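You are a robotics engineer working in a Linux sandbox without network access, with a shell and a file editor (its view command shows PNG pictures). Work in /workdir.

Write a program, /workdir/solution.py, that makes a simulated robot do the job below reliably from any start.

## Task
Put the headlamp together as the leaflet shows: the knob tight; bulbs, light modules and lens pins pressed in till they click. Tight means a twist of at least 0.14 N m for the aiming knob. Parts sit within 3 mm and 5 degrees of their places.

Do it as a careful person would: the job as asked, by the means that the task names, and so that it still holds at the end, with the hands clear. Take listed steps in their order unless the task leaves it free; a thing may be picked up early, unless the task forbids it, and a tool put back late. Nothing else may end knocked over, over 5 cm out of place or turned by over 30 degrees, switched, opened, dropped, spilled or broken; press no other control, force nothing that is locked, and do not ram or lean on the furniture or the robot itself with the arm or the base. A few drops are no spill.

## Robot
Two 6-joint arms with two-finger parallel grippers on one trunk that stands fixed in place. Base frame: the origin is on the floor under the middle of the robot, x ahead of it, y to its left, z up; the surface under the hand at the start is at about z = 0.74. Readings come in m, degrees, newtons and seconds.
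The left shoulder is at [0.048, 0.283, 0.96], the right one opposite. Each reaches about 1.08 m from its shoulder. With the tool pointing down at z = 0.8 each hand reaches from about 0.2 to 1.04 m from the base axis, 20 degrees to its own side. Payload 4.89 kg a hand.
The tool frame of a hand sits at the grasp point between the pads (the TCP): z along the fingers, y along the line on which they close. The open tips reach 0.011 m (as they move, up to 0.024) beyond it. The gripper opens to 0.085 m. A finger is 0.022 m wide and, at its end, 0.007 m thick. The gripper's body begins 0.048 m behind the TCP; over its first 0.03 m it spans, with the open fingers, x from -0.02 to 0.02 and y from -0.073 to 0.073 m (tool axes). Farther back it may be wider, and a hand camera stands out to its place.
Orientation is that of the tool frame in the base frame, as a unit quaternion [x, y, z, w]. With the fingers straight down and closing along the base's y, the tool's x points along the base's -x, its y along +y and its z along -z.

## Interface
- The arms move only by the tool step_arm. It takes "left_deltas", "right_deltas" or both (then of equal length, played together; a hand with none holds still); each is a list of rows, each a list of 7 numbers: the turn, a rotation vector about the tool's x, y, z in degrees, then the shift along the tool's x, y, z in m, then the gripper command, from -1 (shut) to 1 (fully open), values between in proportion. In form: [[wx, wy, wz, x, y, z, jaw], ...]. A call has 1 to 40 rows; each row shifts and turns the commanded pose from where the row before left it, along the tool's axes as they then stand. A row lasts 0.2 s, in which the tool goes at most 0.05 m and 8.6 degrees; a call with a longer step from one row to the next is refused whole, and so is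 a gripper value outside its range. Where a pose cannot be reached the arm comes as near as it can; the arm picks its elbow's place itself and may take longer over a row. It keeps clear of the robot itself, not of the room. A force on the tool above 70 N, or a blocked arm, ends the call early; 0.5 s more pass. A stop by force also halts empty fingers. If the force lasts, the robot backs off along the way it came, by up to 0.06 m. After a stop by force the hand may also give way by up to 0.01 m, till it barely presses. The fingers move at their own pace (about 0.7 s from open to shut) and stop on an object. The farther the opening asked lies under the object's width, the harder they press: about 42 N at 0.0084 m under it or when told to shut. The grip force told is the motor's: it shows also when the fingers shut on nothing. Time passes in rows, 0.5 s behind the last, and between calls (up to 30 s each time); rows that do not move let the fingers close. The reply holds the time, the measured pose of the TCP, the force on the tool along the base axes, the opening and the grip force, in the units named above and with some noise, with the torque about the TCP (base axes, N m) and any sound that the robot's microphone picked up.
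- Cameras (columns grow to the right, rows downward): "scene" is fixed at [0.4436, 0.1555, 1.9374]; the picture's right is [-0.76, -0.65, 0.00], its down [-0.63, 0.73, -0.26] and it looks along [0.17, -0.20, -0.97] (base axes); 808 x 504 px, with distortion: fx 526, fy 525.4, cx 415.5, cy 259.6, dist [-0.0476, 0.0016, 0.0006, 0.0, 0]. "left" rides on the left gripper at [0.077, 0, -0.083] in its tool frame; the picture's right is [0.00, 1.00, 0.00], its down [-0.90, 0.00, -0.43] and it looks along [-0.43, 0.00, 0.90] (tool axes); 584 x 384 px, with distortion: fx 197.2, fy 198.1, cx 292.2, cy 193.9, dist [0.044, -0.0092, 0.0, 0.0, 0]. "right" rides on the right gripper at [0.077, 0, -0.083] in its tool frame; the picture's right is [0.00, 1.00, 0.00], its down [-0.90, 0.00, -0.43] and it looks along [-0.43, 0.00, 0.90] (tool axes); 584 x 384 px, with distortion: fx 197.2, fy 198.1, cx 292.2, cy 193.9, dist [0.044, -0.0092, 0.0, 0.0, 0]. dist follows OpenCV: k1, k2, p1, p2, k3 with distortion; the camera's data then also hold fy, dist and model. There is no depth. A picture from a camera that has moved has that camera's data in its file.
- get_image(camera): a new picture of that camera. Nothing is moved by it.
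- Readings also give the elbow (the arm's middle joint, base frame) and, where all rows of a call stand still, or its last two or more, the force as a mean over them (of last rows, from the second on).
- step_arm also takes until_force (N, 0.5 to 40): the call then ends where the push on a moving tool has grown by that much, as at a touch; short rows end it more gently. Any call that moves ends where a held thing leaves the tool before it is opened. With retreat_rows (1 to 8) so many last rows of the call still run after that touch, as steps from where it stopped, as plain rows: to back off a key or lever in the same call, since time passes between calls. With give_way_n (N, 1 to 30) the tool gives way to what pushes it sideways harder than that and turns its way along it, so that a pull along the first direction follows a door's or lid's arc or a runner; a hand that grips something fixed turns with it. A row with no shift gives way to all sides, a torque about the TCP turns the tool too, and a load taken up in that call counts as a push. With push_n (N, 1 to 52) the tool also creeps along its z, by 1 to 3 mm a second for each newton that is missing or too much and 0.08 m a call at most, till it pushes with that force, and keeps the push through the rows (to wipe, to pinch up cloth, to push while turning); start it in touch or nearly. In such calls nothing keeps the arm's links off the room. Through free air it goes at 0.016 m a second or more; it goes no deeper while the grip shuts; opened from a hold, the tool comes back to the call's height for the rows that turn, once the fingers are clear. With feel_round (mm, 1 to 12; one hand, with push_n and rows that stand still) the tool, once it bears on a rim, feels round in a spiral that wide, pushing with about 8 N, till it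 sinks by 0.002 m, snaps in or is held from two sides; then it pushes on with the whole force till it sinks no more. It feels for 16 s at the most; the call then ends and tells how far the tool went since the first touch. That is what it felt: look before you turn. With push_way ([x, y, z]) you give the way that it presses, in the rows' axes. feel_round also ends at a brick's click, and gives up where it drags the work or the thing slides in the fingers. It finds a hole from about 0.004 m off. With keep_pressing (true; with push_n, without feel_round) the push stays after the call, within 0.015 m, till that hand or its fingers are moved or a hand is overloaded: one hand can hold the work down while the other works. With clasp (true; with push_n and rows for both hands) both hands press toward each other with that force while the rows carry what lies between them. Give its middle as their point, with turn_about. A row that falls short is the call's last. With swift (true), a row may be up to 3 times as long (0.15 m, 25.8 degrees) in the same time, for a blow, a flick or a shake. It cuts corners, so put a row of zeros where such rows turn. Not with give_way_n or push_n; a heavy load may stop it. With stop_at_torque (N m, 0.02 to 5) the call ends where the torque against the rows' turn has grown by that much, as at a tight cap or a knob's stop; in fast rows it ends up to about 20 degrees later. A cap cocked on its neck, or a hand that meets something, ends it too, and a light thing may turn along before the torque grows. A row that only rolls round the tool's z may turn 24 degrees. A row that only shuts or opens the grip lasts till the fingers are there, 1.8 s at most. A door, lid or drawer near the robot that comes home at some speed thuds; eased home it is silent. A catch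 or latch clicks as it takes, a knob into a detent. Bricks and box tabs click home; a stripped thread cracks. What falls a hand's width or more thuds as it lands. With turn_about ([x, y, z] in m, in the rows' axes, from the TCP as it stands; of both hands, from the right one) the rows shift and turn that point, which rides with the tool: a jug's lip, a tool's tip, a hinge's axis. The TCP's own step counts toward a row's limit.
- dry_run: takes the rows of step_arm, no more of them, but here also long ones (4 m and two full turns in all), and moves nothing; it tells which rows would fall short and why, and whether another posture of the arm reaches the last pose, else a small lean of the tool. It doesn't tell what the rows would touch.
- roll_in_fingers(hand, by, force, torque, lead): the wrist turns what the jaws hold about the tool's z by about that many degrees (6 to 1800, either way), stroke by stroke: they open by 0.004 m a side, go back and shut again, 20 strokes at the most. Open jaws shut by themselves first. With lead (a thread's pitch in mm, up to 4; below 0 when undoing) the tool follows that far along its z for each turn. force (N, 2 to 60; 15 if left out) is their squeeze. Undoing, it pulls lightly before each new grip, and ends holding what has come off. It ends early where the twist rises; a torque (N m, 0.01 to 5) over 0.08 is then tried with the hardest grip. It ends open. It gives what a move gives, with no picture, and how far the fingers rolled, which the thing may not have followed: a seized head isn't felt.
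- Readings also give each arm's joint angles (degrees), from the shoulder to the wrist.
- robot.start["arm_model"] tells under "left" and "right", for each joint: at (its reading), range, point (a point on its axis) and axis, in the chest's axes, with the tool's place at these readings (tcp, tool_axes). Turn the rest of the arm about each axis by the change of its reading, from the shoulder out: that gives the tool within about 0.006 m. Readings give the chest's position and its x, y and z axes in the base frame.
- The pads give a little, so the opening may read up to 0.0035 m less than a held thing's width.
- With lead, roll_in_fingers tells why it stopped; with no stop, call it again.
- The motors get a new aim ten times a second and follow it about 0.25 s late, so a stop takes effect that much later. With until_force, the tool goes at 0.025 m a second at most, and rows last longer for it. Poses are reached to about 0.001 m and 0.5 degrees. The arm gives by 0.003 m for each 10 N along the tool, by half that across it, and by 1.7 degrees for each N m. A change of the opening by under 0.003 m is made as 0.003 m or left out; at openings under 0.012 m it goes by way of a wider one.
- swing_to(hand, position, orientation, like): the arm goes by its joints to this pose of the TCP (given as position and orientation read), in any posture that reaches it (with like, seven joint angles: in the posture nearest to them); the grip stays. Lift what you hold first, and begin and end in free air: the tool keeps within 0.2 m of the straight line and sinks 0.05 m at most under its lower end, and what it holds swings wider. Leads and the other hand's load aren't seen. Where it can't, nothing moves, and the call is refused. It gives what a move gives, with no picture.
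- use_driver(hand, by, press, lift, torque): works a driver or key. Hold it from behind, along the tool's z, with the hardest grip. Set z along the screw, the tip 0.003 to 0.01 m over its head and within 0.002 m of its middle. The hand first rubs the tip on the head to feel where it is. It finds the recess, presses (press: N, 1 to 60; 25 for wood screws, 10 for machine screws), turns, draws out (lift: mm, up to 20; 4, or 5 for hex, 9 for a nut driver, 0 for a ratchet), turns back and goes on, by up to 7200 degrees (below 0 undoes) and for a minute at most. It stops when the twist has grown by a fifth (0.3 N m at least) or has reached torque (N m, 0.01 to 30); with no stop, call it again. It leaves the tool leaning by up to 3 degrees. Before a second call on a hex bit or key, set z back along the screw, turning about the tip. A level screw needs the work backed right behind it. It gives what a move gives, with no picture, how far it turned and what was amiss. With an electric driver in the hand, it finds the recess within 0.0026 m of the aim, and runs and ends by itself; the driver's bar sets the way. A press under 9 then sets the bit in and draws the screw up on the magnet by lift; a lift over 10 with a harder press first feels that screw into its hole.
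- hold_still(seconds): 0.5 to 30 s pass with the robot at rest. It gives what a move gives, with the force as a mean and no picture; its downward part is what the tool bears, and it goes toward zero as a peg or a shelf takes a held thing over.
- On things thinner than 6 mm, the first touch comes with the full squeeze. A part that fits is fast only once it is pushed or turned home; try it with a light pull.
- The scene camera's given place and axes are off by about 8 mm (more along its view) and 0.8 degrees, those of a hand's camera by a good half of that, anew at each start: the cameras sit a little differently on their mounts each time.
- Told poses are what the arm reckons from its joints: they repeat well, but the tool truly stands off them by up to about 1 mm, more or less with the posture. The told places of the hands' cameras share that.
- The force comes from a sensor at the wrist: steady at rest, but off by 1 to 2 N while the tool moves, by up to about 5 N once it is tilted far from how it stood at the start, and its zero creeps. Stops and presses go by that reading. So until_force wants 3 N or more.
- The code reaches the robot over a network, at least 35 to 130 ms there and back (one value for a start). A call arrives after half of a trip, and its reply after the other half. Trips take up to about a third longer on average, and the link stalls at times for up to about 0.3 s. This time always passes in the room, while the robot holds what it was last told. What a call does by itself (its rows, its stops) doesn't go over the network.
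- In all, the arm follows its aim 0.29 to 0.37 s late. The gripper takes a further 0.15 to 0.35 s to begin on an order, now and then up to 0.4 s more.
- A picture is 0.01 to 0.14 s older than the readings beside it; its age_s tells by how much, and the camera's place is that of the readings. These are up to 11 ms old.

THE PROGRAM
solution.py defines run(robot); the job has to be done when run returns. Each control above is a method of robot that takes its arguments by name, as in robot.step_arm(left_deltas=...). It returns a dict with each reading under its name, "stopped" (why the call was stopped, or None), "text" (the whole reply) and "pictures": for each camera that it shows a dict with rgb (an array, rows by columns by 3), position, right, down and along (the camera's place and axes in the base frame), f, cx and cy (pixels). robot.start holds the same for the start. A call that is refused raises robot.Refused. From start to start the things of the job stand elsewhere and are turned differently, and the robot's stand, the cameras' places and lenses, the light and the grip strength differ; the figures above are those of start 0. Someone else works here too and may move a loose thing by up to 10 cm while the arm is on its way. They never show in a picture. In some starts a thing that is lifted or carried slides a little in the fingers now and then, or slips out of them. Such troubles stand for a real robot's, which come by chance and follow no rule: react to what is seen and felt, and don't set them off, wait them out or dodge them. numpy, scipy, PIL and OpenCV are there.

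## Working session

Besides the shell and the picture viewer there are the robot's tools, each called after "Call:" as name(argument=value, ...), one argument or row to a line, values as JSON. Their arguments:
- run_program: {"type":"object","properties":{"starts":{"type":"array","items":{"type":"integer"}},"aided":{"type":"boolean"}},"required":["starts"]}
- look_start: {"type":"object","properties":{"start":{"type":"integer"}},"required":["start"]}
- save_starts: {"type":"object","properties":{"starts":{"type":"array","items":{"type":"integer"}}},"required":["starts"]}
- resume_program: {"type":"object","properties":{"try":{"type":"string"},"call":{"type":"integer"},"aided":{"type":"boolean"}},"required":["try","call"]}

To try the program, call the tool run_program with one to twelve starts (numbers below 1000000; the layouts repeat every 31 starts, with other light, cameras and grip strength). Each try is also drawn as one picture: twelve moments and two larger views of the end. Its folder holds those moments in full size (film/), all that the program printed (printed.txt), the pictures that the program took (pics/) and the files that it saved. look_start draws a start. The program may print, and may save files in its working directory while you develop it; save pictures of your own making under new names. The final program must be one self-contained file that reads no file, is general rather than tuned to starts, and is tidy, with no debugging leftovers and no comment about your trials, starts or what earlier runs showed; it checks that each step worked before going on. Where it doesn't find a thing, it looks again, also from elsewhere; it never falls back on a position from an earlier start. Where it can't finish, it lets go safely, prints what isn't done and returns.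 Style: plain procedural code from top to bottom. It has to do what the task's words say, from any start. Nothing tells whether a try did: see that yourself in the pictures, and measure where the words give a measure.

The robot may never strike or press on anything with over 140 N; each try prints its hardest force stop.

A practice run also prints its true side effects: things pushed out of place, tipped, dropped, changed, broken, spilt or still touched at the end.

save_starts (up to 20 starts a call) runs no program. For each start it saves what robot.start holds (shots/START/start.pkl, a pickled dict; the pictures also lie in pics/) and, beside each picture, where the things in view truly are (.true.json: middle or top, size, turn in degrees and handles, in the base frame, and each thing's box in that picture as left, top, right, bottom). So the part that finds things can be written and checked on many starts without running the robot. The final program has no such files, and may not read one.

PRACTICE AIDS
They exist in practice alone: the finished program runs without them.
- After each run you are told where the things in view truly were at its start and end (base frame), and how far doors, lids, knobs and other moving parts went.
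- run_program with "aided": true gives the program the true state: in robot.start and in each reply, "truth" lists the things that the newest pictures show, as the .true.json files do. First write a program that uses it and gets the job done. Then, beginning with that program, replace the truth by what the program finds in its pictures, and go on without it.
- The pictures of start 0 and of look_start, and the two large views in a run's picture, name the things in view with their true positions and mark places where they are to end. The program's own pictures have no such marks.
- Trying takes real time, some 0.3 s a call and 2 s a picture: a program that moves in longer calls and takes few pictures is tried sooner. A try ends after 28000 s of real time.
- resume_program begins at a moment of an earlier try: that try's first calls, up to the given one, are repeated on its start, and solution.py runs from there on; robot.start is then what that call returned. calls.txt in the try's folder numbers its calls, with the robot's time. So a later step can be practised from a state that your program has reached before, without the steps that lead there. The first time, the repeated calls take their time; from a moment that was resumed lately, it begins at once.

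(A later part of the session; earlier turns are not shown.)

```bash
cd /workdir; ls -la . src dev; wc -l src/*
```

```text
.:
total 76
drwxr-xr-x  9 agent agent  4096 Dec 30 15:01 .
drwxr-xr-x 22 root  root   4096 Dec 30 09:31 ..
drwxr-xr-x  2 agent agent  4096 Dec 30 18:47 dev
drwxr-xr-x  2 agent agent  4096 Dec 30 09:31 pics
drwxr-xr-x 25 agent agent  4096 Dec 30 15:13 runs
drwxr-xr-x 36 agent agent  4096 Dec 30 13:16 shots
-rw-r--r--  1 agent agent 31601 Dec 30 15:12 solution.py
drwxr-xr-x  2 agent agent  4096 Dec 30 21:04 src
drwxr-xr-x  3 agent agent  4096 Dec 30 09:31 start0
drwxr-xr-x  2 agent agent  4096 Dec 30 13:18 view

dev:
total 216
drwxr-xr-x 2 agent agent  4096 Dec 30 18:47 .
drwxr-xr-x 9 agent agent  4096 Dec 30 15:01 ..
-rw-r--r-- 1 agent agent   741 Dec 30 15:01 b1.py
-rw-r--r-- 1 agent agent  1402 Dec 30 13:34 ba.py
-rw-r--r-- 1 agent agent  1528 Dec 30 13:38 base0.py
-rw-r--r-- 1 agent agent  5630 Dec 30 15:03 bench.pkl
-rw-r--r-- 1 agent agent   559 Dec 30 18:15 c1.py
-rw-r--r-- 1 agent agent   823 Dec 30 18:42 c10.py
-rw-r--r-- 1 agent agent  1216 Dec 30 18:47 c11.py
-rw-r--r-- 1 agent agent   573 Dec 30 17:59 c2.py
-rw-r--r-- 1 agent agent   591 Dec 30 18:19 c3.py
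-rw-r--r-- 1 agent agent  1088 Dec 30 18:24 c4.py
-rw-r--r-- 1 agent agent   541 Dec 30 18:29 c5.py
-rw-r--r-- 1 agent agent  1670 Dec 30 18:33 c6.py
-rw-r--r-- 1 agent agent   951 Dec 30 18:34 c7.py
-rw-r--r-- 1 agent agent  1495 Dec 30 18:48 c8.py
-rw-r--r-- 1 agent agent   680 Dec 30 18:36 c9.py
-rw-r--r-- 1 agent agent 13747 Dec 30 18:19 cal.pkl
-rw-r--r-- 1 agent agent  1670 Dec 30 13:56 cam.py
-rw-r--r-- 1 agent agent  1708 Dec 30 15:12 collect.py
-rw-r--r-- 1 agent agent  1386 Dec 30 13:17 e1.py
-rw-r--r-- 1 agent agent   571 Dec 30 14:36 e10.py
-rw-r--r-- 1 agent agent  3951 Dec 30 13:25 e2.py
-rw-r--r-- 1 agent agent  1385 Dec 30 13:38 e3.py
-rw-r--r-- 1 agent agent   905 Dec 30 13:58 e4.py
-rw-r--r-- 1 agent agent   270 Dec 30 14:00 e5.py
-rw-r--r-- 1 agent agent   557 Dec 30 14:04 e6.py
-rw-r--r-- 1 agent agent  1089 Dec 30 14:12 e7.py
-rw-r--r-- 1 agent agent  1442 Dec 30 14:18 e8.py
-rw-r--r-- 1 agent agent  1479 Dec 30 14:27 e9.py
-rw-r--r-- 1 agent agent  6660 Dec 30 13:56 eng.py
-rw-r--r-- 1 agent agent  1508 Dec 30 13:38 explore.py
-rw-r--r-- 1 agent agent  1323 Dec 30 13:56 g1.pkl
-rw-r--r-- 1 agent agent  1504 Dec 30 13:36 g1.py
-rw-r--r-- 1 agent agent  2345 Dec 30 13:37 g2.py
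-rw-r--r-- 1 agent agent  2727 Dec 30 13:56 g3.py
-rw-r--r-- 1 agent agent   357 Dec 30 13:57 g4.pkl
-rw-r--r-- 1 agent agent   975 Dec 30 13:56 g4.py
-rw-r--r-- 1 agent agent  1745 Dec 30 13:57 g5.py
-rw-r--r-- 1 agent agent   897 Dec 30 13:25 kin.py
-rw-r--r-- 1 agent agent   799 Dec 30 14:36 last.sh
-rw-r--r-- 1 agent agent  4065 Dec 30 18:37 lib.py
-rw-r--r-- 1 agent agent   618 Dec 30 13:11 mont.py
-rw-r--r-- 1 agent agent  2151 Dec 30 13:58 mv.py
-rw-r--r-- 1 agent agent    81 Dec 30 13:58 out.sh
-rw-r--r-- 1 agent agent  1007 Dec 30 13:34 t1.py
-rw-r--r-- 1 agent agent   854 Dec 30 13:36 t2.py
-rw-r--r-- 1 agent agent  1628 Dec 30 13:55 t3.py
-rw-r--r-- 1 agent agent  1762 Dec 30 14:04 x.py

src:
total 104
drwxr-xr-x 2 agent agent  4096 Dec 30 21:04 .
drwxr-xr-x 9 agent agent  4096 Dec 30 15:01 ..
-rw-r--r-- 1 agent agent  9524 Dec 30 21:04 10_shapes.py
-rw-r--r-- 1 agent agent  4028 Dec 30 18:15 20_arm.py
-rw-r--r-- 1 agent agent  6480 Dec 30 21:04 25_room.py
-rw-r--r-- 1 agent agent  6368 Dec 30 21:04 30_motion.py
-rw-r--r-- 1 agent agent  8564 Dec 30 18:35 40_views.py
-rw-r--r-- 1 agent agent  3402 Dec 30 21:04 42_fit.py
-rw-r--r-- 1 agent agent  9715 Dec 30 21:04 43_find.py
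-rw-r--r-- 1 agent agent  6719 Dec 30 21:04 45_look.py
-rw-r--r-- 1 agent agent 10458 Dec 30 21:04 50_plan.py
-rw-r--r-- 1 agent agent  8206 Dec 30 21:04 60_skills.py
-rw-r--r-- 1 agent agent  1157 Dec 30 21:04 90_main.py
  202 src/10_shapes.py
   71 src/20_arm.py
  119 src/25_room.py
  153 src/30_motion.py
  166 src/40_views.py
   63 src/42_fit.py
  166 src/43_find.py
  134 src/45_look.py
  191 src/50_plan.py
  189 src/60_skills.py
   30 src/90_main.py
 1484 total
```

```bash
cd /workdir; cat src/10_shapes.py src/20_arm.py
```

```text
"""Assembles the headlamp as its leaflet shows.

Lengths are in mm and angles in degrees. Poses are 4x4 matrices in the bench frame: its origin lies on
the table under the middle of the housing, x points away from the robot, y to the left and z up.
"""
import cv2
import numpy as np
from scipy.spatial.transform import Rotation

UP = np.array([0.0, 0.0, 1.0])
S = {}  # what the program knows: robot, readings, calibration of each arm, the loose things


# ---------------------------------------------------------------- poses

def pose(p=(0, 0, 0), R=np.eye(3)):
    p, R = np.asarray(p, float), np.asarray(R, float)
    T = np.zeros(np.broadcast_shapes(p.shape[:-1], R.shape[:-2]) + (4, 4))
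    T[..., :3, :3], T[..., :3, 3], T[..., 3, 3] = R, p, 1
    return T


def turn(axis, angle):
    """Rotation matrices about the axis "x", "y" or "z"."""
    i = "xyz".index(axis)
    j, k = (i + 1) % 3, (i + 2) % 3
    a = np.radians(angle)
    R = np.zeros(np.shape(a) + (3, 3))
    R[..., i, i], R[..., j, j], R[..., k, k] = 1, np.cos(a), np.cos(a)
    R[..., j, k], R[..., k, j] = -np.sin(a), np.sin(a)
    return R


def twist(vector):
    return Rotation.from_rotvec(vector, degrees=True).as_matrix()


def angle_of(R):
    return np.degrees(np.arccos(np.clip((np.trace(R, axis1=-2, axis2=-1) - 1) / 2, -1, 1)))


def inverse(T):
    R = np.swapaxes(T[..., :3, :3], -1, -2)
    return pose(-(R @ T[..., :3, 3:])[..., 0], R)


def carry(T, points):
    return points @ np.swapaxes(T[..., :3, :3], -1, -2) + (T[..., None, :3, 3] if np.ndim(points) > 1 else T[..., :3, 3])


def shifted(T, by):
    return pose(T[..., :3, 3] + by, T[..., :3, :3])


def unit(v):
    return v / (np.linalg.norm(v, axis=-1, keepdims=True) + 1e-9)


def grid(*axes):
    return np.stack(np.meshgrid(*axes, indexing="ij"), -1).reshape(-1, len(axes)).astype(float)


# ---------------------------------------------------------------- shapes of the fixtures and the parts

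def box(x, y, z0, z1, length, width, colour):
    return "box", x, y, z0, z1, length / 2, width / 2, colour


def cone(x, y, z0, z1, bottom, top, colour):
    return "cone", x, y, z0, z1, bottom / 2, top / 2, colour


def rod(x, y, z0, z1, diameter, colour):
    return cone(x, y, z0, z1, diameter, diameter, colour)


SOCKETS = [(17, 74), (17, 0), (17, -74)]
SLOTS = [(-36, 78), (-36, 26), (-36, -26), (-36, -78)]
EARS = [(76, 70), (76, -70), (-76, 70), (-76, -70)]
STUD = (0, -147)
BULB_HOLDERS = [(-60, y) for y in (215, 290, 365)]
BOWL_HOLDERS = [(30, y) for y in (215, 290, 365)]
MODULE_HOLDERS = [(-158, y) for y in (-220, -266, -312, -358)]
PIN_HOLDERS = [(-205, y) for y in (-220, -266, -312, -358)]
TABLE = (-274, 420, -600, 600)
WHOLE_TABLE = (-290, 300, -600, 600)

HOUSING = ([box(0, -13, 0, 8, 140, 293, "wood"), box(0, 0, 8, 67, 120, 244, "dark"), box(0, -141, 8, 50, 32, 38, "dark"),
            box(0, 0, 8, 29, 138, 49, "clamp"), rod(*STUD, 50, 61.5, 5.5, "metal")]
           + [box(x, y, 45.5, 61, 32, 23.6, "dark") for x, y in EARS]
           + [box(0, 0, 36.5, 67, 108, 232, "hole")]
           + [rod(x, y, 45.5, 61, 6.5, "hole") for x, y in EARS]
           + [rod(x, y, 28, 36.5, 26.8, "hole") for x, y in SOCKETS]
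           + [rod(x, y, 15, 28, 12.3, "hole") for x, y in SOCKETS]
           + [box(x, y, 25, 36.5, 6.5, 12.4, "hole") for x, y in SLOTS])
LEFT_BOARD = ([box(-75, 290, 0, 18, 280, 220, "wood")]
              + [rod(x, y, 5, 18, 13, "hole") for x, y in BULB_HOLDERS]
              + [rod(x, y, 12, 18, 28, "hole") for x, y in BOWL_HOLDERS])
RIGHT_BOARD = ([box(-180, -300, 0, 16, 96, 220, "wood")]
               + [box(x, y, 5, 16, 7.3, 13.3, "hole") for x, y in MODULE_HOLDERS]
               + [rod(x, y, 3, 16, 6.5, "hole") for x, y in PIN_HOLDERS])
LENS_RAILS = [box(0, -325 + y, 0, 14, 142, 12, "wood") for y in (-40, 40)] + [box(0, -325, 0, 6, 16, 80, "wood")]
MASK_RAILS = [box(-175, y, 0, 14, 104, 12, "wood") for y in (-37, 37)] + [box(-177, 0, 0, 6, 16, 74, "wood")]
FIXTURES = [HOUSING, LEFT_BOARD, RIGHT_BOARD, LENS_RAILS]


def bulb(colour):
    return [rod(0, 0, -20, -8, 12, "metal"), rod(0, 0, -8, -2, 18, "dark"), cone(0, 0, -2, 16.5, 13.4, 13.3, colour),
            rod(0, 0, 14, 19.7, 7, colour)]


PARTS = {
    "leaflet": [box(0, 0, -1, 1, 302, 416, "paper")],
    "mask": ([box(0, 0, -2.5, 2.5, 118, 242, "dark")] + [rod(x, y, -5, 2.5, 59.4, "hole") for x, y in SOCKETS]
             + [box(x, y, -5, 2.5, 15.4, 27.4, "hole") for x, y in SLOTS]),
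    "clear lens": [box(0, 0, -16.5, 16.5, 128, 252, "clear")] + [box(x, y, -16.5, -10.5, 24, 24, "dark") for x, y in EARS],
    "amber cover": [rod(0, 0, -7.5, -1.5, 51, "amber"), rod(0, 0, -1.5, 7.5, 58, "amber")],
    "projector lens": [rod(0, 0, -13, -7, 51, "dark"), rod(0, 0, -7, 0, 58, "dark"), cone(0, 0, 0, 13, 47, 26, "blue")],
    "light module": [box(0, 0, -24, -14, 6, 12, "gold"), box(0, 0, -14, 12, 14, 26, "green"), box(0, 0, 12, 24, 14, 26, "white")],
    "lens pin": [rod(0, 0, -15.5, 5.5, 6, "red"), rod(0, 0, 5.5, 15.5, 16, "red")],
    "amber bulb": bulb("amber"),
    "bowl": [rod(0, 0, -18, -10, 26, "metal"), cone(0, 0, -10, 9, 26, 58, "metal"), rod(0, 0, 9, 18, 58, "metal"),
             rod(0, 0, -20, -10, 20, "hole"), cone(0, 0, -10, 9, 20, 52.7, "hole"), rod(0, 0, 9, 18, 52.7, "hole")],
    "white bulb": bulb("glass"),
    "knob": [rod(0, 0, -10, -4, 16, "white"), rod(0, 0, -4, 10, 26, "white"), rod(0, 0, -10, 10, 6.3, "hole")]}
PLATES = ("leaflet", "mask", "clear lens")
COVERS = ("amber cover", "projector lens")
BULBS = ("white bulb", "amber bulb")
CLICKING = BULBS + ("light module", "lens pin")
ROUND = COVERS + BULBS + ("bowl", "lens pin", "knob")


def turned(axis, *angles):
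    return [turn(axis, angle) for angle in angles]


# How each part can rest on a flat top, apart from its heading.
RESTS = {"mask": turned("x", 0, 7, -7), "clear lens": turned("x", 0, 5, -5), "amber cover": turned("y", 0, -25, 180),
         "projector lens": turned("y", 0, -25, -160), "bowl": turned("y", 0, -57, 180),
         "light module": turned("y", -90, 180) + turned("x", 90), "lens pin": turned("y", -90, -76, 180),
         "amber bulb": turned("y", -96, -74), "white bulb": turned("y", -96, -74), "knob": turned("y", 0, -90, 180)}

# Where each part stands upright in a holder, and where it belongs in the end.
HOLDERS = {"bowl": [(x, y, 30) for x, y in BOWL_HOLDERS], "light module": [(x, y, 30) for x, y in MODULE_HOLDERS],
           "lens pin": [(x, y, 19) for x, y in PIN_HOLDERS], **{kind: [(x, y, 26) for x, y in BULB_HOLDERS] for kind in BULBS}}
STEPS = ([("knob", (*STUD, 60))]
         + [(kind, (x, y, 36)) for kind, (x, y) in zip(("white bulb", "white bulb", "amber bulb"), SOCKETS)]
         + [("light module", (x, y, 50.5)) for x, y in SLOTS] + [("bowl", (x, y, 46)) for x, y in SOCKETS]
         + [("projector lens", (*SOCKETS[0], 71)), ("amber cover", (*SOCKETS[2], 65.5))]
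         + [("mask", (0, 0, 69.5)), ("clear lens", (0, 0, 77))] + [("lens pin", (x, y, 61.5)) for x, y in EARS])


def depth(shape, points):
    """Signed distance from the shape's surface, below zero inside."""
    d = np.full(points.shape[:-1], 1e3)
    for form, x, y, z0, z1, a, b, colour in shape:
        X, Y, Z = points[..., 0] - x, points[..., 1] - y, points[..., 2]
        if form == "box":
            e = np.maximum(abs(X) - a, abs(Y) - b)
        else:
            radius = a + (b - a) * np.clip((Z - z0) / (z1 - z0), 0, 1)
            e = (np.hypot(X, Y) - radius) * (z1 - z0) / np.hypot(z1 - z0, b - a)
        if colour == "hole":
            d = np.maximum(d, -np.maximum(e, np.maximum(z0 - Z, Z - z1 - 3)))
        else:
            d = np.minimum(d, np.maximum(e, np.maximum(z0 - Z, Z - z1)))
    return d


def outline(shape, eye, step):
    """Points on the edges and silhouettes that show from the eye, and their directions."""
    points, ways = [], []

    def line(p, q):
        p, q = np.array(p, float), np.array(q, float)
        n = max(1, int(np.linalg.norm(q - p) / step))
        points.append(p + (np.arange(n)[:, None] + 0.5) / n * (q - p))
        ways.append(np.tile(unit(q - p), (n, 1)))

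    for form, x, y, z0, z1, a, b, colour in shape:
        if form == "box":
            corners = [(x - a, y - b), (x + a, y - b), (x + a, y + b), (x - a, y + b)]
            for i in range(4):
                line((*corners[i - 1], z0), (*corners[i], z0))
                line((*corners[i - 1], z1), (*corners[i], z1))
                line((*corners[i], z0), (*corners[i], z1))
            continue
        for radius, z in ((a, z0), (b, z1))[:1 + (b >= a)]:
            t = np.linspace(0, 2 * np.pi, max(10, int(2 * np.pi * radius / step)), endpoint=False)
            points.append(np.c_[x + radius * np.cos(t), y + radius * np.sin(t), np.full_like(t, z)])
            ways.append(np.c_[-np.sin(t), np.cos(t), 0 * t])
        cosine = (a + (b - a) * (eye[2] - z0) / (z1 - z0)) / (np.hypot(eye[0] - x, eye[1] - y) + 1e-6)
        if colour != "hole" and abs(cosine) < 1:
            for t in np.arctan2(eye[1] - y, eye[0] - x) + np.arccos(cosine) * np.array([-1, 1]):
                line((x + a * np.cos(t), y + a * np.sin(t), z0), (x + b * np.cos(t), y + b * np.sin(t), z1))
    points, ways = np.concatenate(points), np.concatenate(ways)
    steps = np.array([1.5, 3, 5, 8, 12, 17, 23, 30, 38, 47, 58, 70, 85])
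    sight = points[:, None] + steps[:, None] * unit(eye - points)[:, None]
    seen = (abs(depth(shape, points)) < 0.3) & (depth(shape, sight).min(1) > -0.1)
    return points[seen], ways[seen]


# ---------------------------------------------------------------- the arms

SIDE = {"left": 1.0, "right": -1.0}
OTHER = {"left": "right", "right": "left"}
JOINT_LIMITS = np.array([[-165, -85, 12, -60, 20, -170], [165, 105, 158, 265, 160, 170]])
TOOL_DOWN = np.diag([-1.0, 1.0, -1.0])
CAMERA_MOUNT = pose([77, 0, -83.3], turn("y", -25.5) @ turn("z", 90))
FULLY_OPEN = 85.0


def tip(opening):
    """How far the finger tips reach beyond the TCP."""
    return np.sqrt(57.5 ** 2 - (opening / 2 - 5.5) ** 2) - 33


def arm_base(hand):
    return np.array([60, 420 * SIDE[hand], 960])


def joints_for(hand, T):
    """Joint angles for tool poses (NaN out of reach), and points along the wrist and the forearm in the base frame."""
    T, side = S[hand]["bench"] @ T, SIDE[hand]
    x, y, z, p = (T[..., :3, i] for i in range(4))
    wrist = p - 242 * z - arm_base(hand)
    with np.errstate(invalid="ignore"):
        heading = np.arctan2(wrist[..., 1], wrist[..., 0]) + side * np.arcsin(134 / np.hypot(wrist[..., 0], wrist[..., 1]))
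        ahead = np.stack([np.cos(heading), np.sin(heading), 0 * heading], -1)
        across = np.cross(UP, ahead)
        link = unit(np.cross(z, across))
        knuckle = wrist - 100 * link
        out, high = (knuckle * ahead).sum(-1), knuckle[..., 2]
        bend = np.arccos((out ** 2 + high ** 2 - 425 ** 2 - 392 ** 2) / (2 * 425 * 392))
        lean = np.arctan2(out, high) - np.arctan2(392 * np.sin(bend), 425 + 392 * np.cos(bend))
        angles = [-side * heading, lean, bend, lean + bend + np.arctan2(link[..., 2], (link * ahead).sum(-1)),
                  np.arccos(-side * (z * across).sum(-1)), -side * np.arctan2((y * link).sum(-1), -(x * link).sum(-1))]
    elbow = 425 * (np.sin(lean)[..., None] * ahead + np.cos(lean)[..., None] * UP)
    forearm = knuckle + 127 * side * across
    links = [wrist + 55 * z, wrist, knuckle, (knuckle + forearm) / 2, forearm, (3 * forearm + elbow) / 4, (forearm + elbow) / 2]
    return np.degrees(np.stack(angles, -1)), np.stack(links, -2) + arm_base(hand)


def tool_for(hand, joints):
    """Tool poses for joint angles."""
    side = SIDE[hand]
    q = np.radians(joints).T[..., None]
    ahead = np.cos(q[0]) * [1, 0, 0] - side * np.sin(q[0]) * np.array([0, 1, 0])
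    across = np.cross(UP, ahead)
    link = np.cos(q[3] - q[1] - q[2]) * ahead + np.sin(q[3] - q[1] - q[2]) * UP
    z = -side * np.cos(q[4]) * across + np.sin(q[4]) * np.cross(across, link)
    x = -np.cos(q[5]) * link + side * np.sin(q[5]) * np.cross(z, link)
    p = (arm_base(hand) + (425 * np.sin(q[1]) + 392 * np.sin(q[1] + q[2])) * ahead - 134 * side * across
         + (425 * np.cos(q[1]) + 392 * np.cos(q[1] + q[2])) * UP + 100 * link + 242 * z)
    return inverse(S[hand]["bench"]) @ pose(p, np.stack([x, np.cross(z, x), z], -1))


def hand_points(opening):
    """Points on the fingers and points on the rest of the hand, in the tool frame."""
    y, z = opening / 2, tip(opening)
    fingers = np.concatenate([grid([-11, -5.5, 0, 5.5, 11], [y, y + 3.5, y + 7], [z]),
                              grid([-11, 11], [y, y + 7], z - np.array([4, 8, 13, 19, 27, 36])),
                              grid([-8, 0, 8], [y + 13], z - np.array([6, 12, 20, 30])),
                              grid([-14, 0, 14], [y + 1, y + 9, y + 17], [z - 38]),
                              grid([-14, 14], [y + 25], [z - 43]), grid([-14, 0, 14], [y + 32], [z - 47])])
    ring = turn("z", np.arange(0, 180, 22.5)) @ np.array([38, 0, 0])
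    body = np.concatenate([grid([-20, 20], [y + 7], [z - 46]), grid([-20, 20], [y / 2 + 10], [z / 2 - 60]),
                           grid([-7, 7], [y / 2 + 50], [z - 65]), grid([-7, 7], [67], [z - 90]),
                           grid([-15, 15], [0, 18], [-48]), grid([66, 82, 98], [0, 15], [-84, -112]), grid([50], [6], [-105]),
                           grid([-56, -35], [0, 18], [-83, -120])] + [ring + [0, 0, level] for level in (-98, -125, -155)])
    return [np.concatenate([points, points * [1, -1, 1]]) for points in (fingers, body)]
```

```bash
cd /workdir; cat src/25_room.py src/30_motion.py
```

```text
# ---------------------------------------------------------------- free room above the bench

MAP_CORNER = np.array([-400, -720])
MAP_SIZE = (900, 1440)
MARGINS = (0, 1, 2, 3, 5, 8, 14)


def disc(radius):
    return (np.hypot(*np.mgrid[-radius:radius + 1, -radius:radius + 1]) <= radius + 0.3).astype(np.uint8)


def skin(shape, step):
    """Points all over the shape's surface."""
    corners = np.array([[[x - max(a, b if form == "cone" else 0), y - (b if form == "box" else max(a, b)), z0],
                         [x + max(a, b if form == "cone" else 0), y + (b if form == "box" else max(a, b)), z1]]
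                        for form, x, y, z0, z1, a, b, _ in shape])
    low, high = corners[:, 0].min(0), corners[:, 1].max(0)
    points = grid(*(np.linspace(a, b, int((b - a) / step) + 2) for a, b in zip(low, high))).astype(np.float32)
    d = depth(shape, points)
    return points[(d < 0.15) & (d > -step)]


def model_parts():
    """For each kind of part: its skin, a few points that span it, and coloured spots with their normals."""
    S["skins"], S["hulls"], S["spots"] = {}, {}, {}
    for kind, shape in PARTS.items():
        points = S["skins"][kind] = skin(shape, 1.2 if kind in PLATES else 0.7)
        cells = np.round(points / (14 if kind in PLATES else 5))
        order = np.argsort(-np.linalg.norm(points, axis=1))
        S["hulls"][kind] = points[order[np.unique(cells[order], axis=0, return_index=True)[1]]]
        spots = np.random.default_rng(0).choice(points, 4000)
        normals = np.stack([depth(shape, spots + d) - depth(shape, spots - d) for d in 1.5 * np.eye(3)], -1) / 3
        solids = [body for body in shape if body[-1] != "hole"]
        colours = np.array([body[-1] for body in solids])[np.argmin([depth([body], spots) for body in solids], axis=0)]
        picks = {colour: np.flatnonzero((colours == colour) & (abs(normals).max(1) > 0.55))[:70] for colour in set(colours)}
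        S["spots"][kind] = {colour: (spots[i], unit(normals[i])) for colour, i in picks.items()}


def stamp(points):
    """The heights of a body seen from above, widened by each margin, and where they belong in the map."""
    cells = np.round(points[:, :2] - MAP_CORNER).astype(int)
    inside = ((cells > MARGINS[-1]) & (cells < np.array(MAP_SIZE) - MARGINS[-1] - 1)).all(1)
    if not inside.any():
        return (slice(None), slice(0), slice(0)), np.zeros((len(MARGINS), 0, 0), np.float32)
    cells, low = cells[inside], cells[inside].min(0) - MARGINS[-1]
    patch = np.full(cells.max(0) - low + MARGINS[-1] + 1, -100, np.float32)
    np.maximum.at(patch, tuple((cells - low).T), points[inside, 2])
    patch = cv2.morphologyEx(patch, cv2.MORPH_CLOSE, np.ones((3, 3), np.uint8))
    window = (slice(None), *(slice(a, a + n) for a, n in zip(low, patch.shape)))
    return window, np.array([cv2.dilate(patch, disc(margin)) for margin in MARGINS])


def map_fixtures(leaflet_known):
    """Heights of the table, the fixtures, the wall, what may stand at the sides, and wherever the leaflet may lean."""
    x, y = np.mgrid[:MAP_SIZE[0], :MAP_SIZE[1]] + MAP_CORNER[:, None, None]
    ground = np.where(x > TABLE[0] - 10, 0, -100).astype(np.float32)
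    ground[abs(y) > TABLE[3] + 30] = 90
    if not leaflet_known:
        ground = np.where((x > 150) & (abs(y) < 480), np.minimum((x - 150) * 2, 290), ground)
    ground[x > TABLE[1] + 30] = 800
    for _, cx, cy, _, top, a, b, colour in (body for shape in FIXTURES + [MASK_RAILS] for body in shape if body[0] == "box"):
        area = (abs(x - cx) <= a) & (abs(y - cy) <= b)
        if colour != "hole":
            ground[area] = np.maximum(ground[area], top)
    ground[(abs(x) < 54) & (abs(y) < 116)] = 36.5
    ground[np.hypot(x - STUD[0], y - STUD[1]) < 3] = 62
    S["fixed heights"] = np.array([cv2.dilate(ground.astype(np.float32), disc(margin)) for margin in MARGINS])


def map_room(leave_out=()):
    """Heights of the fixtures and of the loose things, and the ground taken by the clear lens (1) or a small thing (2)."""
    heights, S["taken"] = S["fixed heights"].copy(), np.zeros(MAP_SIZE, np.uint8)
    for thing in S["things"]:
        if thing["pose"] is not None and not thing["hand"] and not any(thing is other for other in leave_out):
            if thing.get("stamped") is not thing["pose"]:
                thing["stamped"], thing["stamp"] = thing["pose"], stamp(carry(thing["pose"], S["skins"][thing["kind"]]))
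            window, patch = thing["stamp"]
            heights[window] = np.maximum(heights[window], patch)
            S["taken"][window[1:]][patch[MARGINS.index(5)] > -100] |= {"mask": 0, "clear lens": 1}.get(thing["kind"], 2)
    S["heights"] = heights
    S["wide heights"] = cv2.dilate(np.ascontiguousarray(heights[-1, ::10, ::10]), disc(4))


def read_map(layer, points):
    cells = np.clip(np.round(points[..., :2] - MAP_CORNER), 0, np.array(MAP_SIZE) - 1).astype(int)
    return layer[cells[..., 0], cells[..., 1]]


def height_at(points, margin=0):
    return read_map(S["heights"][MARGINS.index(margin)], points)


def headroom(T, points, margin):
    """By how much the lowest of the points, carried by each pose, clears what lies within the margin."""
    world = carry(T, points)
    return (world[..., 2] - height_at(world, margin)).min(-1)


def arm_room(hand, T):
    """By how much the wrist and the forearm clear the bench at each tool pose; far below zero where the arm cannot be."""
    joints, links = joints_for(hand, T)
    possible = ((joints > JOINT_LIMITS[0]) & (joints < JOINT_LIMITS[1])).all(-1)
    links = np.nan_to_num(links)
    possible &= ((links[..., 0] > 240) | (links[..., 2] > 880)).all(-1)
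    for name in SIDE:
        axis = np.linalg.norm((links - arm_base(name))[..., :2], axis=-1)
        possible &= ((axis > 190) | (links[..., 2] > 1150))[..., :3].all(-1)
    world = carry(inverse(S[hand]["bench"]), links)
    cells = np.clip(np.round((world[..., :2] - MAP_CORNER) / 10), 0, np.array(S["wide heights"].shape) - 1).astype(int)
    return np.where(possible, (world[..., 2] - 60 - S["wide heights"][cells[..., 0], cells[..., 1]]).min(-1), -1e3)


def lift_needed(T, width, load, gap):
    """How far each tool pose must be raised for the hand and its load to pass everything, even a stray bowl, with that gap."""
    fingers, body = hand_points(width)
    world = carry(T, np.concatenate([fingers[::2], body, load]))
    return np.maximum(gap + np.maximum(height_at(world, MARGINS[-1]), 36) - world[..., 2], 0).max(-1)


# ---------------------------------------------------------------- moving

class Trouble(Exception):
    """A step did not go as planned."""


def act(control, **arguments):
    try:
        S["reply"] = getattr(S["robot"], control)(**arguments)
    except S["robot"].Refused as refusal:
        raise Trouble(f"the robot refused: {refusal}")
    return S["reply"]


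def told_tool(hand):
    reply = S["reply"]
    return pose(np.array(reply[hand + "_position"]) * 1000, Rotation.from_quat(reply[hand + "_orientation"]).as_matrix())


def tool(hand):
    return inverse(S[hand]["bench"]) @ told_tool(hand)


def opening(hand):
    return S["reply"][hand + "_opening"] * 1000


def held(hand):
    return next((thing for thing in S["things"] if thing["hand"] == hand), None)


def load_points(hand):
    thing = held(hand)
    return carry(inverse(thing["grasp"]), S["hulls"][thing["kind"]]) if thing else np.zeros((0, 3))


def play(hand, poses, **options):
    """Runs one row for each pose. Tells why the move ended early, or None."""
    jaw = float(np.clip(S[hand]["jaw"] / FULLY_OPEN * 2 - 1, -1, 1))
    steps = inverse(np.concatenate([tool(hand)[None], poses[:-1]])) @ poses
    rows = np.c_[Rotation.from_matrix(steps[:, :3, :3]).as_rotvec(degrees=True), steps[:, :3, 3] / 1000]
    rows = [row + [jaw] for row in np.where(abs(rows) < 1e-7, 0, rows).tolist()]
    for first in range(0, len(rows), 40):
        stopped = act("step_arm", **{hand + "_deltas": rows[first:first + 40]}, **options)["stopped"]
        if stopped:
            break
    thing = held(hand)
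    if thing and (opening(hand) < thing["width"] - 3 or "left the tool" in (stopped or "")):
        thing["hand"], thing["pose"], thing["last"] = None, None, (tool(hand) @ inverse(thing["grasp"]))[:3, 3]
        raise Trouble(f"the {thing['kind']} slipped out of the fingers")
    return stopped


def along(path, speed, ease=True):
    """Poses along a path, a row apart, setting out and arriving gently."""
    turns = Rotation.from_matrix(path[:, :3, :3])
    steps = turns[:-1].inv() * turns[1:]
    effort = np.maximum(np.linalg.norm(np.diff(path[:, :3, 3], axis=0), axis=1) / speed, np.degrees(steps.magnitude()) / 8)
    effort = np.r_[0, np.cumsum(effort + 1e-6)]
    count = int(np.ceil(effort[-1])) + 2 * (ease and effort[-1] > 0.7)
    rates = np.minimum(np.minimum(np.arange(count) + 1, count - np.arange(count)) / 3, 1) if ease else np.ones(count)
    at = np.interp(np.cumsum(rates) / rates.sum() * effort[-1], effort, np.arange(len(path)))
    i = np.minimum(at.astype(int), len(path) - 2)
    part = (at - i)[:, None]
    return pose(path[i, :3, 3] * (1 - part) + path[i + 1, :3, 3] * part,
                (turns[i] * Rotation.from_rotvec(steps[i].as_rotvec() * part)).as_matrix())


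def move(hand, goal, speed=25, **options):
    """Goes straight to a pose, at so many mm a row."""
    return play(hand, along(np.array([tool(hand), goal]), speed, "until_force" not in options), **options)


def descend(hand, goal, beyond):
    """Feels its way straight down to a pose and that much beyond. Tells whether it touched, and how far above the pose."""
    high = tool(hand)[2, 3] - goal[2, 3]
    slow = min(high, 14)
    levels = np.r_[np.linspace(high, slow, int((high - slow) / 5) + 2)[1:], np.linspace(slow, -beyond, int((slow + beyond) / 1.6) + 2)[1:]]
    touched = play(hand, shifted(goal, levels[:, None] * UP), until_force=4.5)
    return bool(touched), tool(hand)[2, 3] - goal[2, 3]


def rise(hand, by):
    move(hand, shifted(tool(hand), by * UP), 12)


def push_down(hand, force, rows, **options):
    return play(hand, np.array([tool(hand)] * rows), push_n=force, push_way=(-tool(hand)[2, :3]).tolist(), **options)


def settle(hand, goal):
    for _ in range(2):
        error = inverse(tool(hand)) @ goal
        if np.linalg.norm(error[:3, 3]) > 0.45 or angle_of(error[:3, :3]) > 0.3:
            move(hand, goal)


def set_jaw(hand, width):
    S[hand]["jaw"] = width
    play(hand, tool(hand)[None])


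def route(hand, start, goal, width, load, gap):
    """A path from over the start to over the goal that keeps as low as the gap allows, or None."""
    ends = joints_for(hand, np.array([start, goal]))[0]
    if np.isnan(ends).any():
        return None
    span = np.linalg.norm(goal[:3, 3] - start[:3, 3])
    s = np.linspace(0, 1, 2 + int(max(span / 8, abs(ends[1] - ends[0]).max() / 2.5)))[:, None]
    swung = tool_for(hand, ends[0] + s * (ends[1] - ends[0]))
    straight = pose(start[:3, 3] + s * (goal[:3, 3] - start[:3, 3]), swung[:, :3, :3])
    for path in (straight, swung):
        for extra in (0, 40, 100):
            room = arm_room(hand, path)
            level = path[:, 2, 3] + np.maximum(lift_needed(path, width, load, gap + extra), np.where(room > -500, 10 - room, 0))
            level = (level - 4 * abs(np.arange(len(s)) - np.arange(len(s))[:, None])).max(1)
            raised = shifted(path, (level - path[:, 2, 3])[:, None] * UP)
            steps = abs(np.diff(joints_for(hand, raised)[0], axis=0))
            if (arm_room(hand, raised)[1:] > 0).all() and steps.max() < 20:
                return raised
    return None


def travel(hand, goal, width=None):
    """Goes up, across and down to a pose in free air, and opens empty fingers to that width on the way."""
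    if not S[OTHER[hand]]["parked"] and not S[hand]["parking"]:
        park(OTHER[hand])
    map_room()
    S[hand]["parked"] = False
    loaded = held(hand) is not None
    path = route(hand, tool(hand), goal, max(opening(hand), width or 0), load_points(hand), 14 if loaded else 20)
    if path is None:
        raise Trouble("there is no way to the next pose")
    if path[0, 2, 3] > tool(hand)[2, 3] + 2:
        move(hand, path[0], 20)
    if width is not None:
        S[hand]["jaw"] = width
    stopped = play(hand, along(np.concatenate([tool(hand)[None], path[1:]]), 30 if loaded else 42))
    if not stopped and path[-1, 2, 3] > goal[2, 3] + 0.5:
        stopped = move(hand, goal, 15)
    if stopped or np.linalg.norm(tool(hand)[:3, 3] - goal[:3, 3]) > 8:
        raise Trouble(f"the {hand} arm did not get to its pose ({stopped})")


def park(hand):
    S[hand]["parking"] = True
    try:
        travel(hand, tool_for(hand, np.array([[-60.0, -10, 112, 102, 90, -30]]))[0])
    finally:
        S[hand]["parking"] = False
    S[hand]["parked"] = True
```

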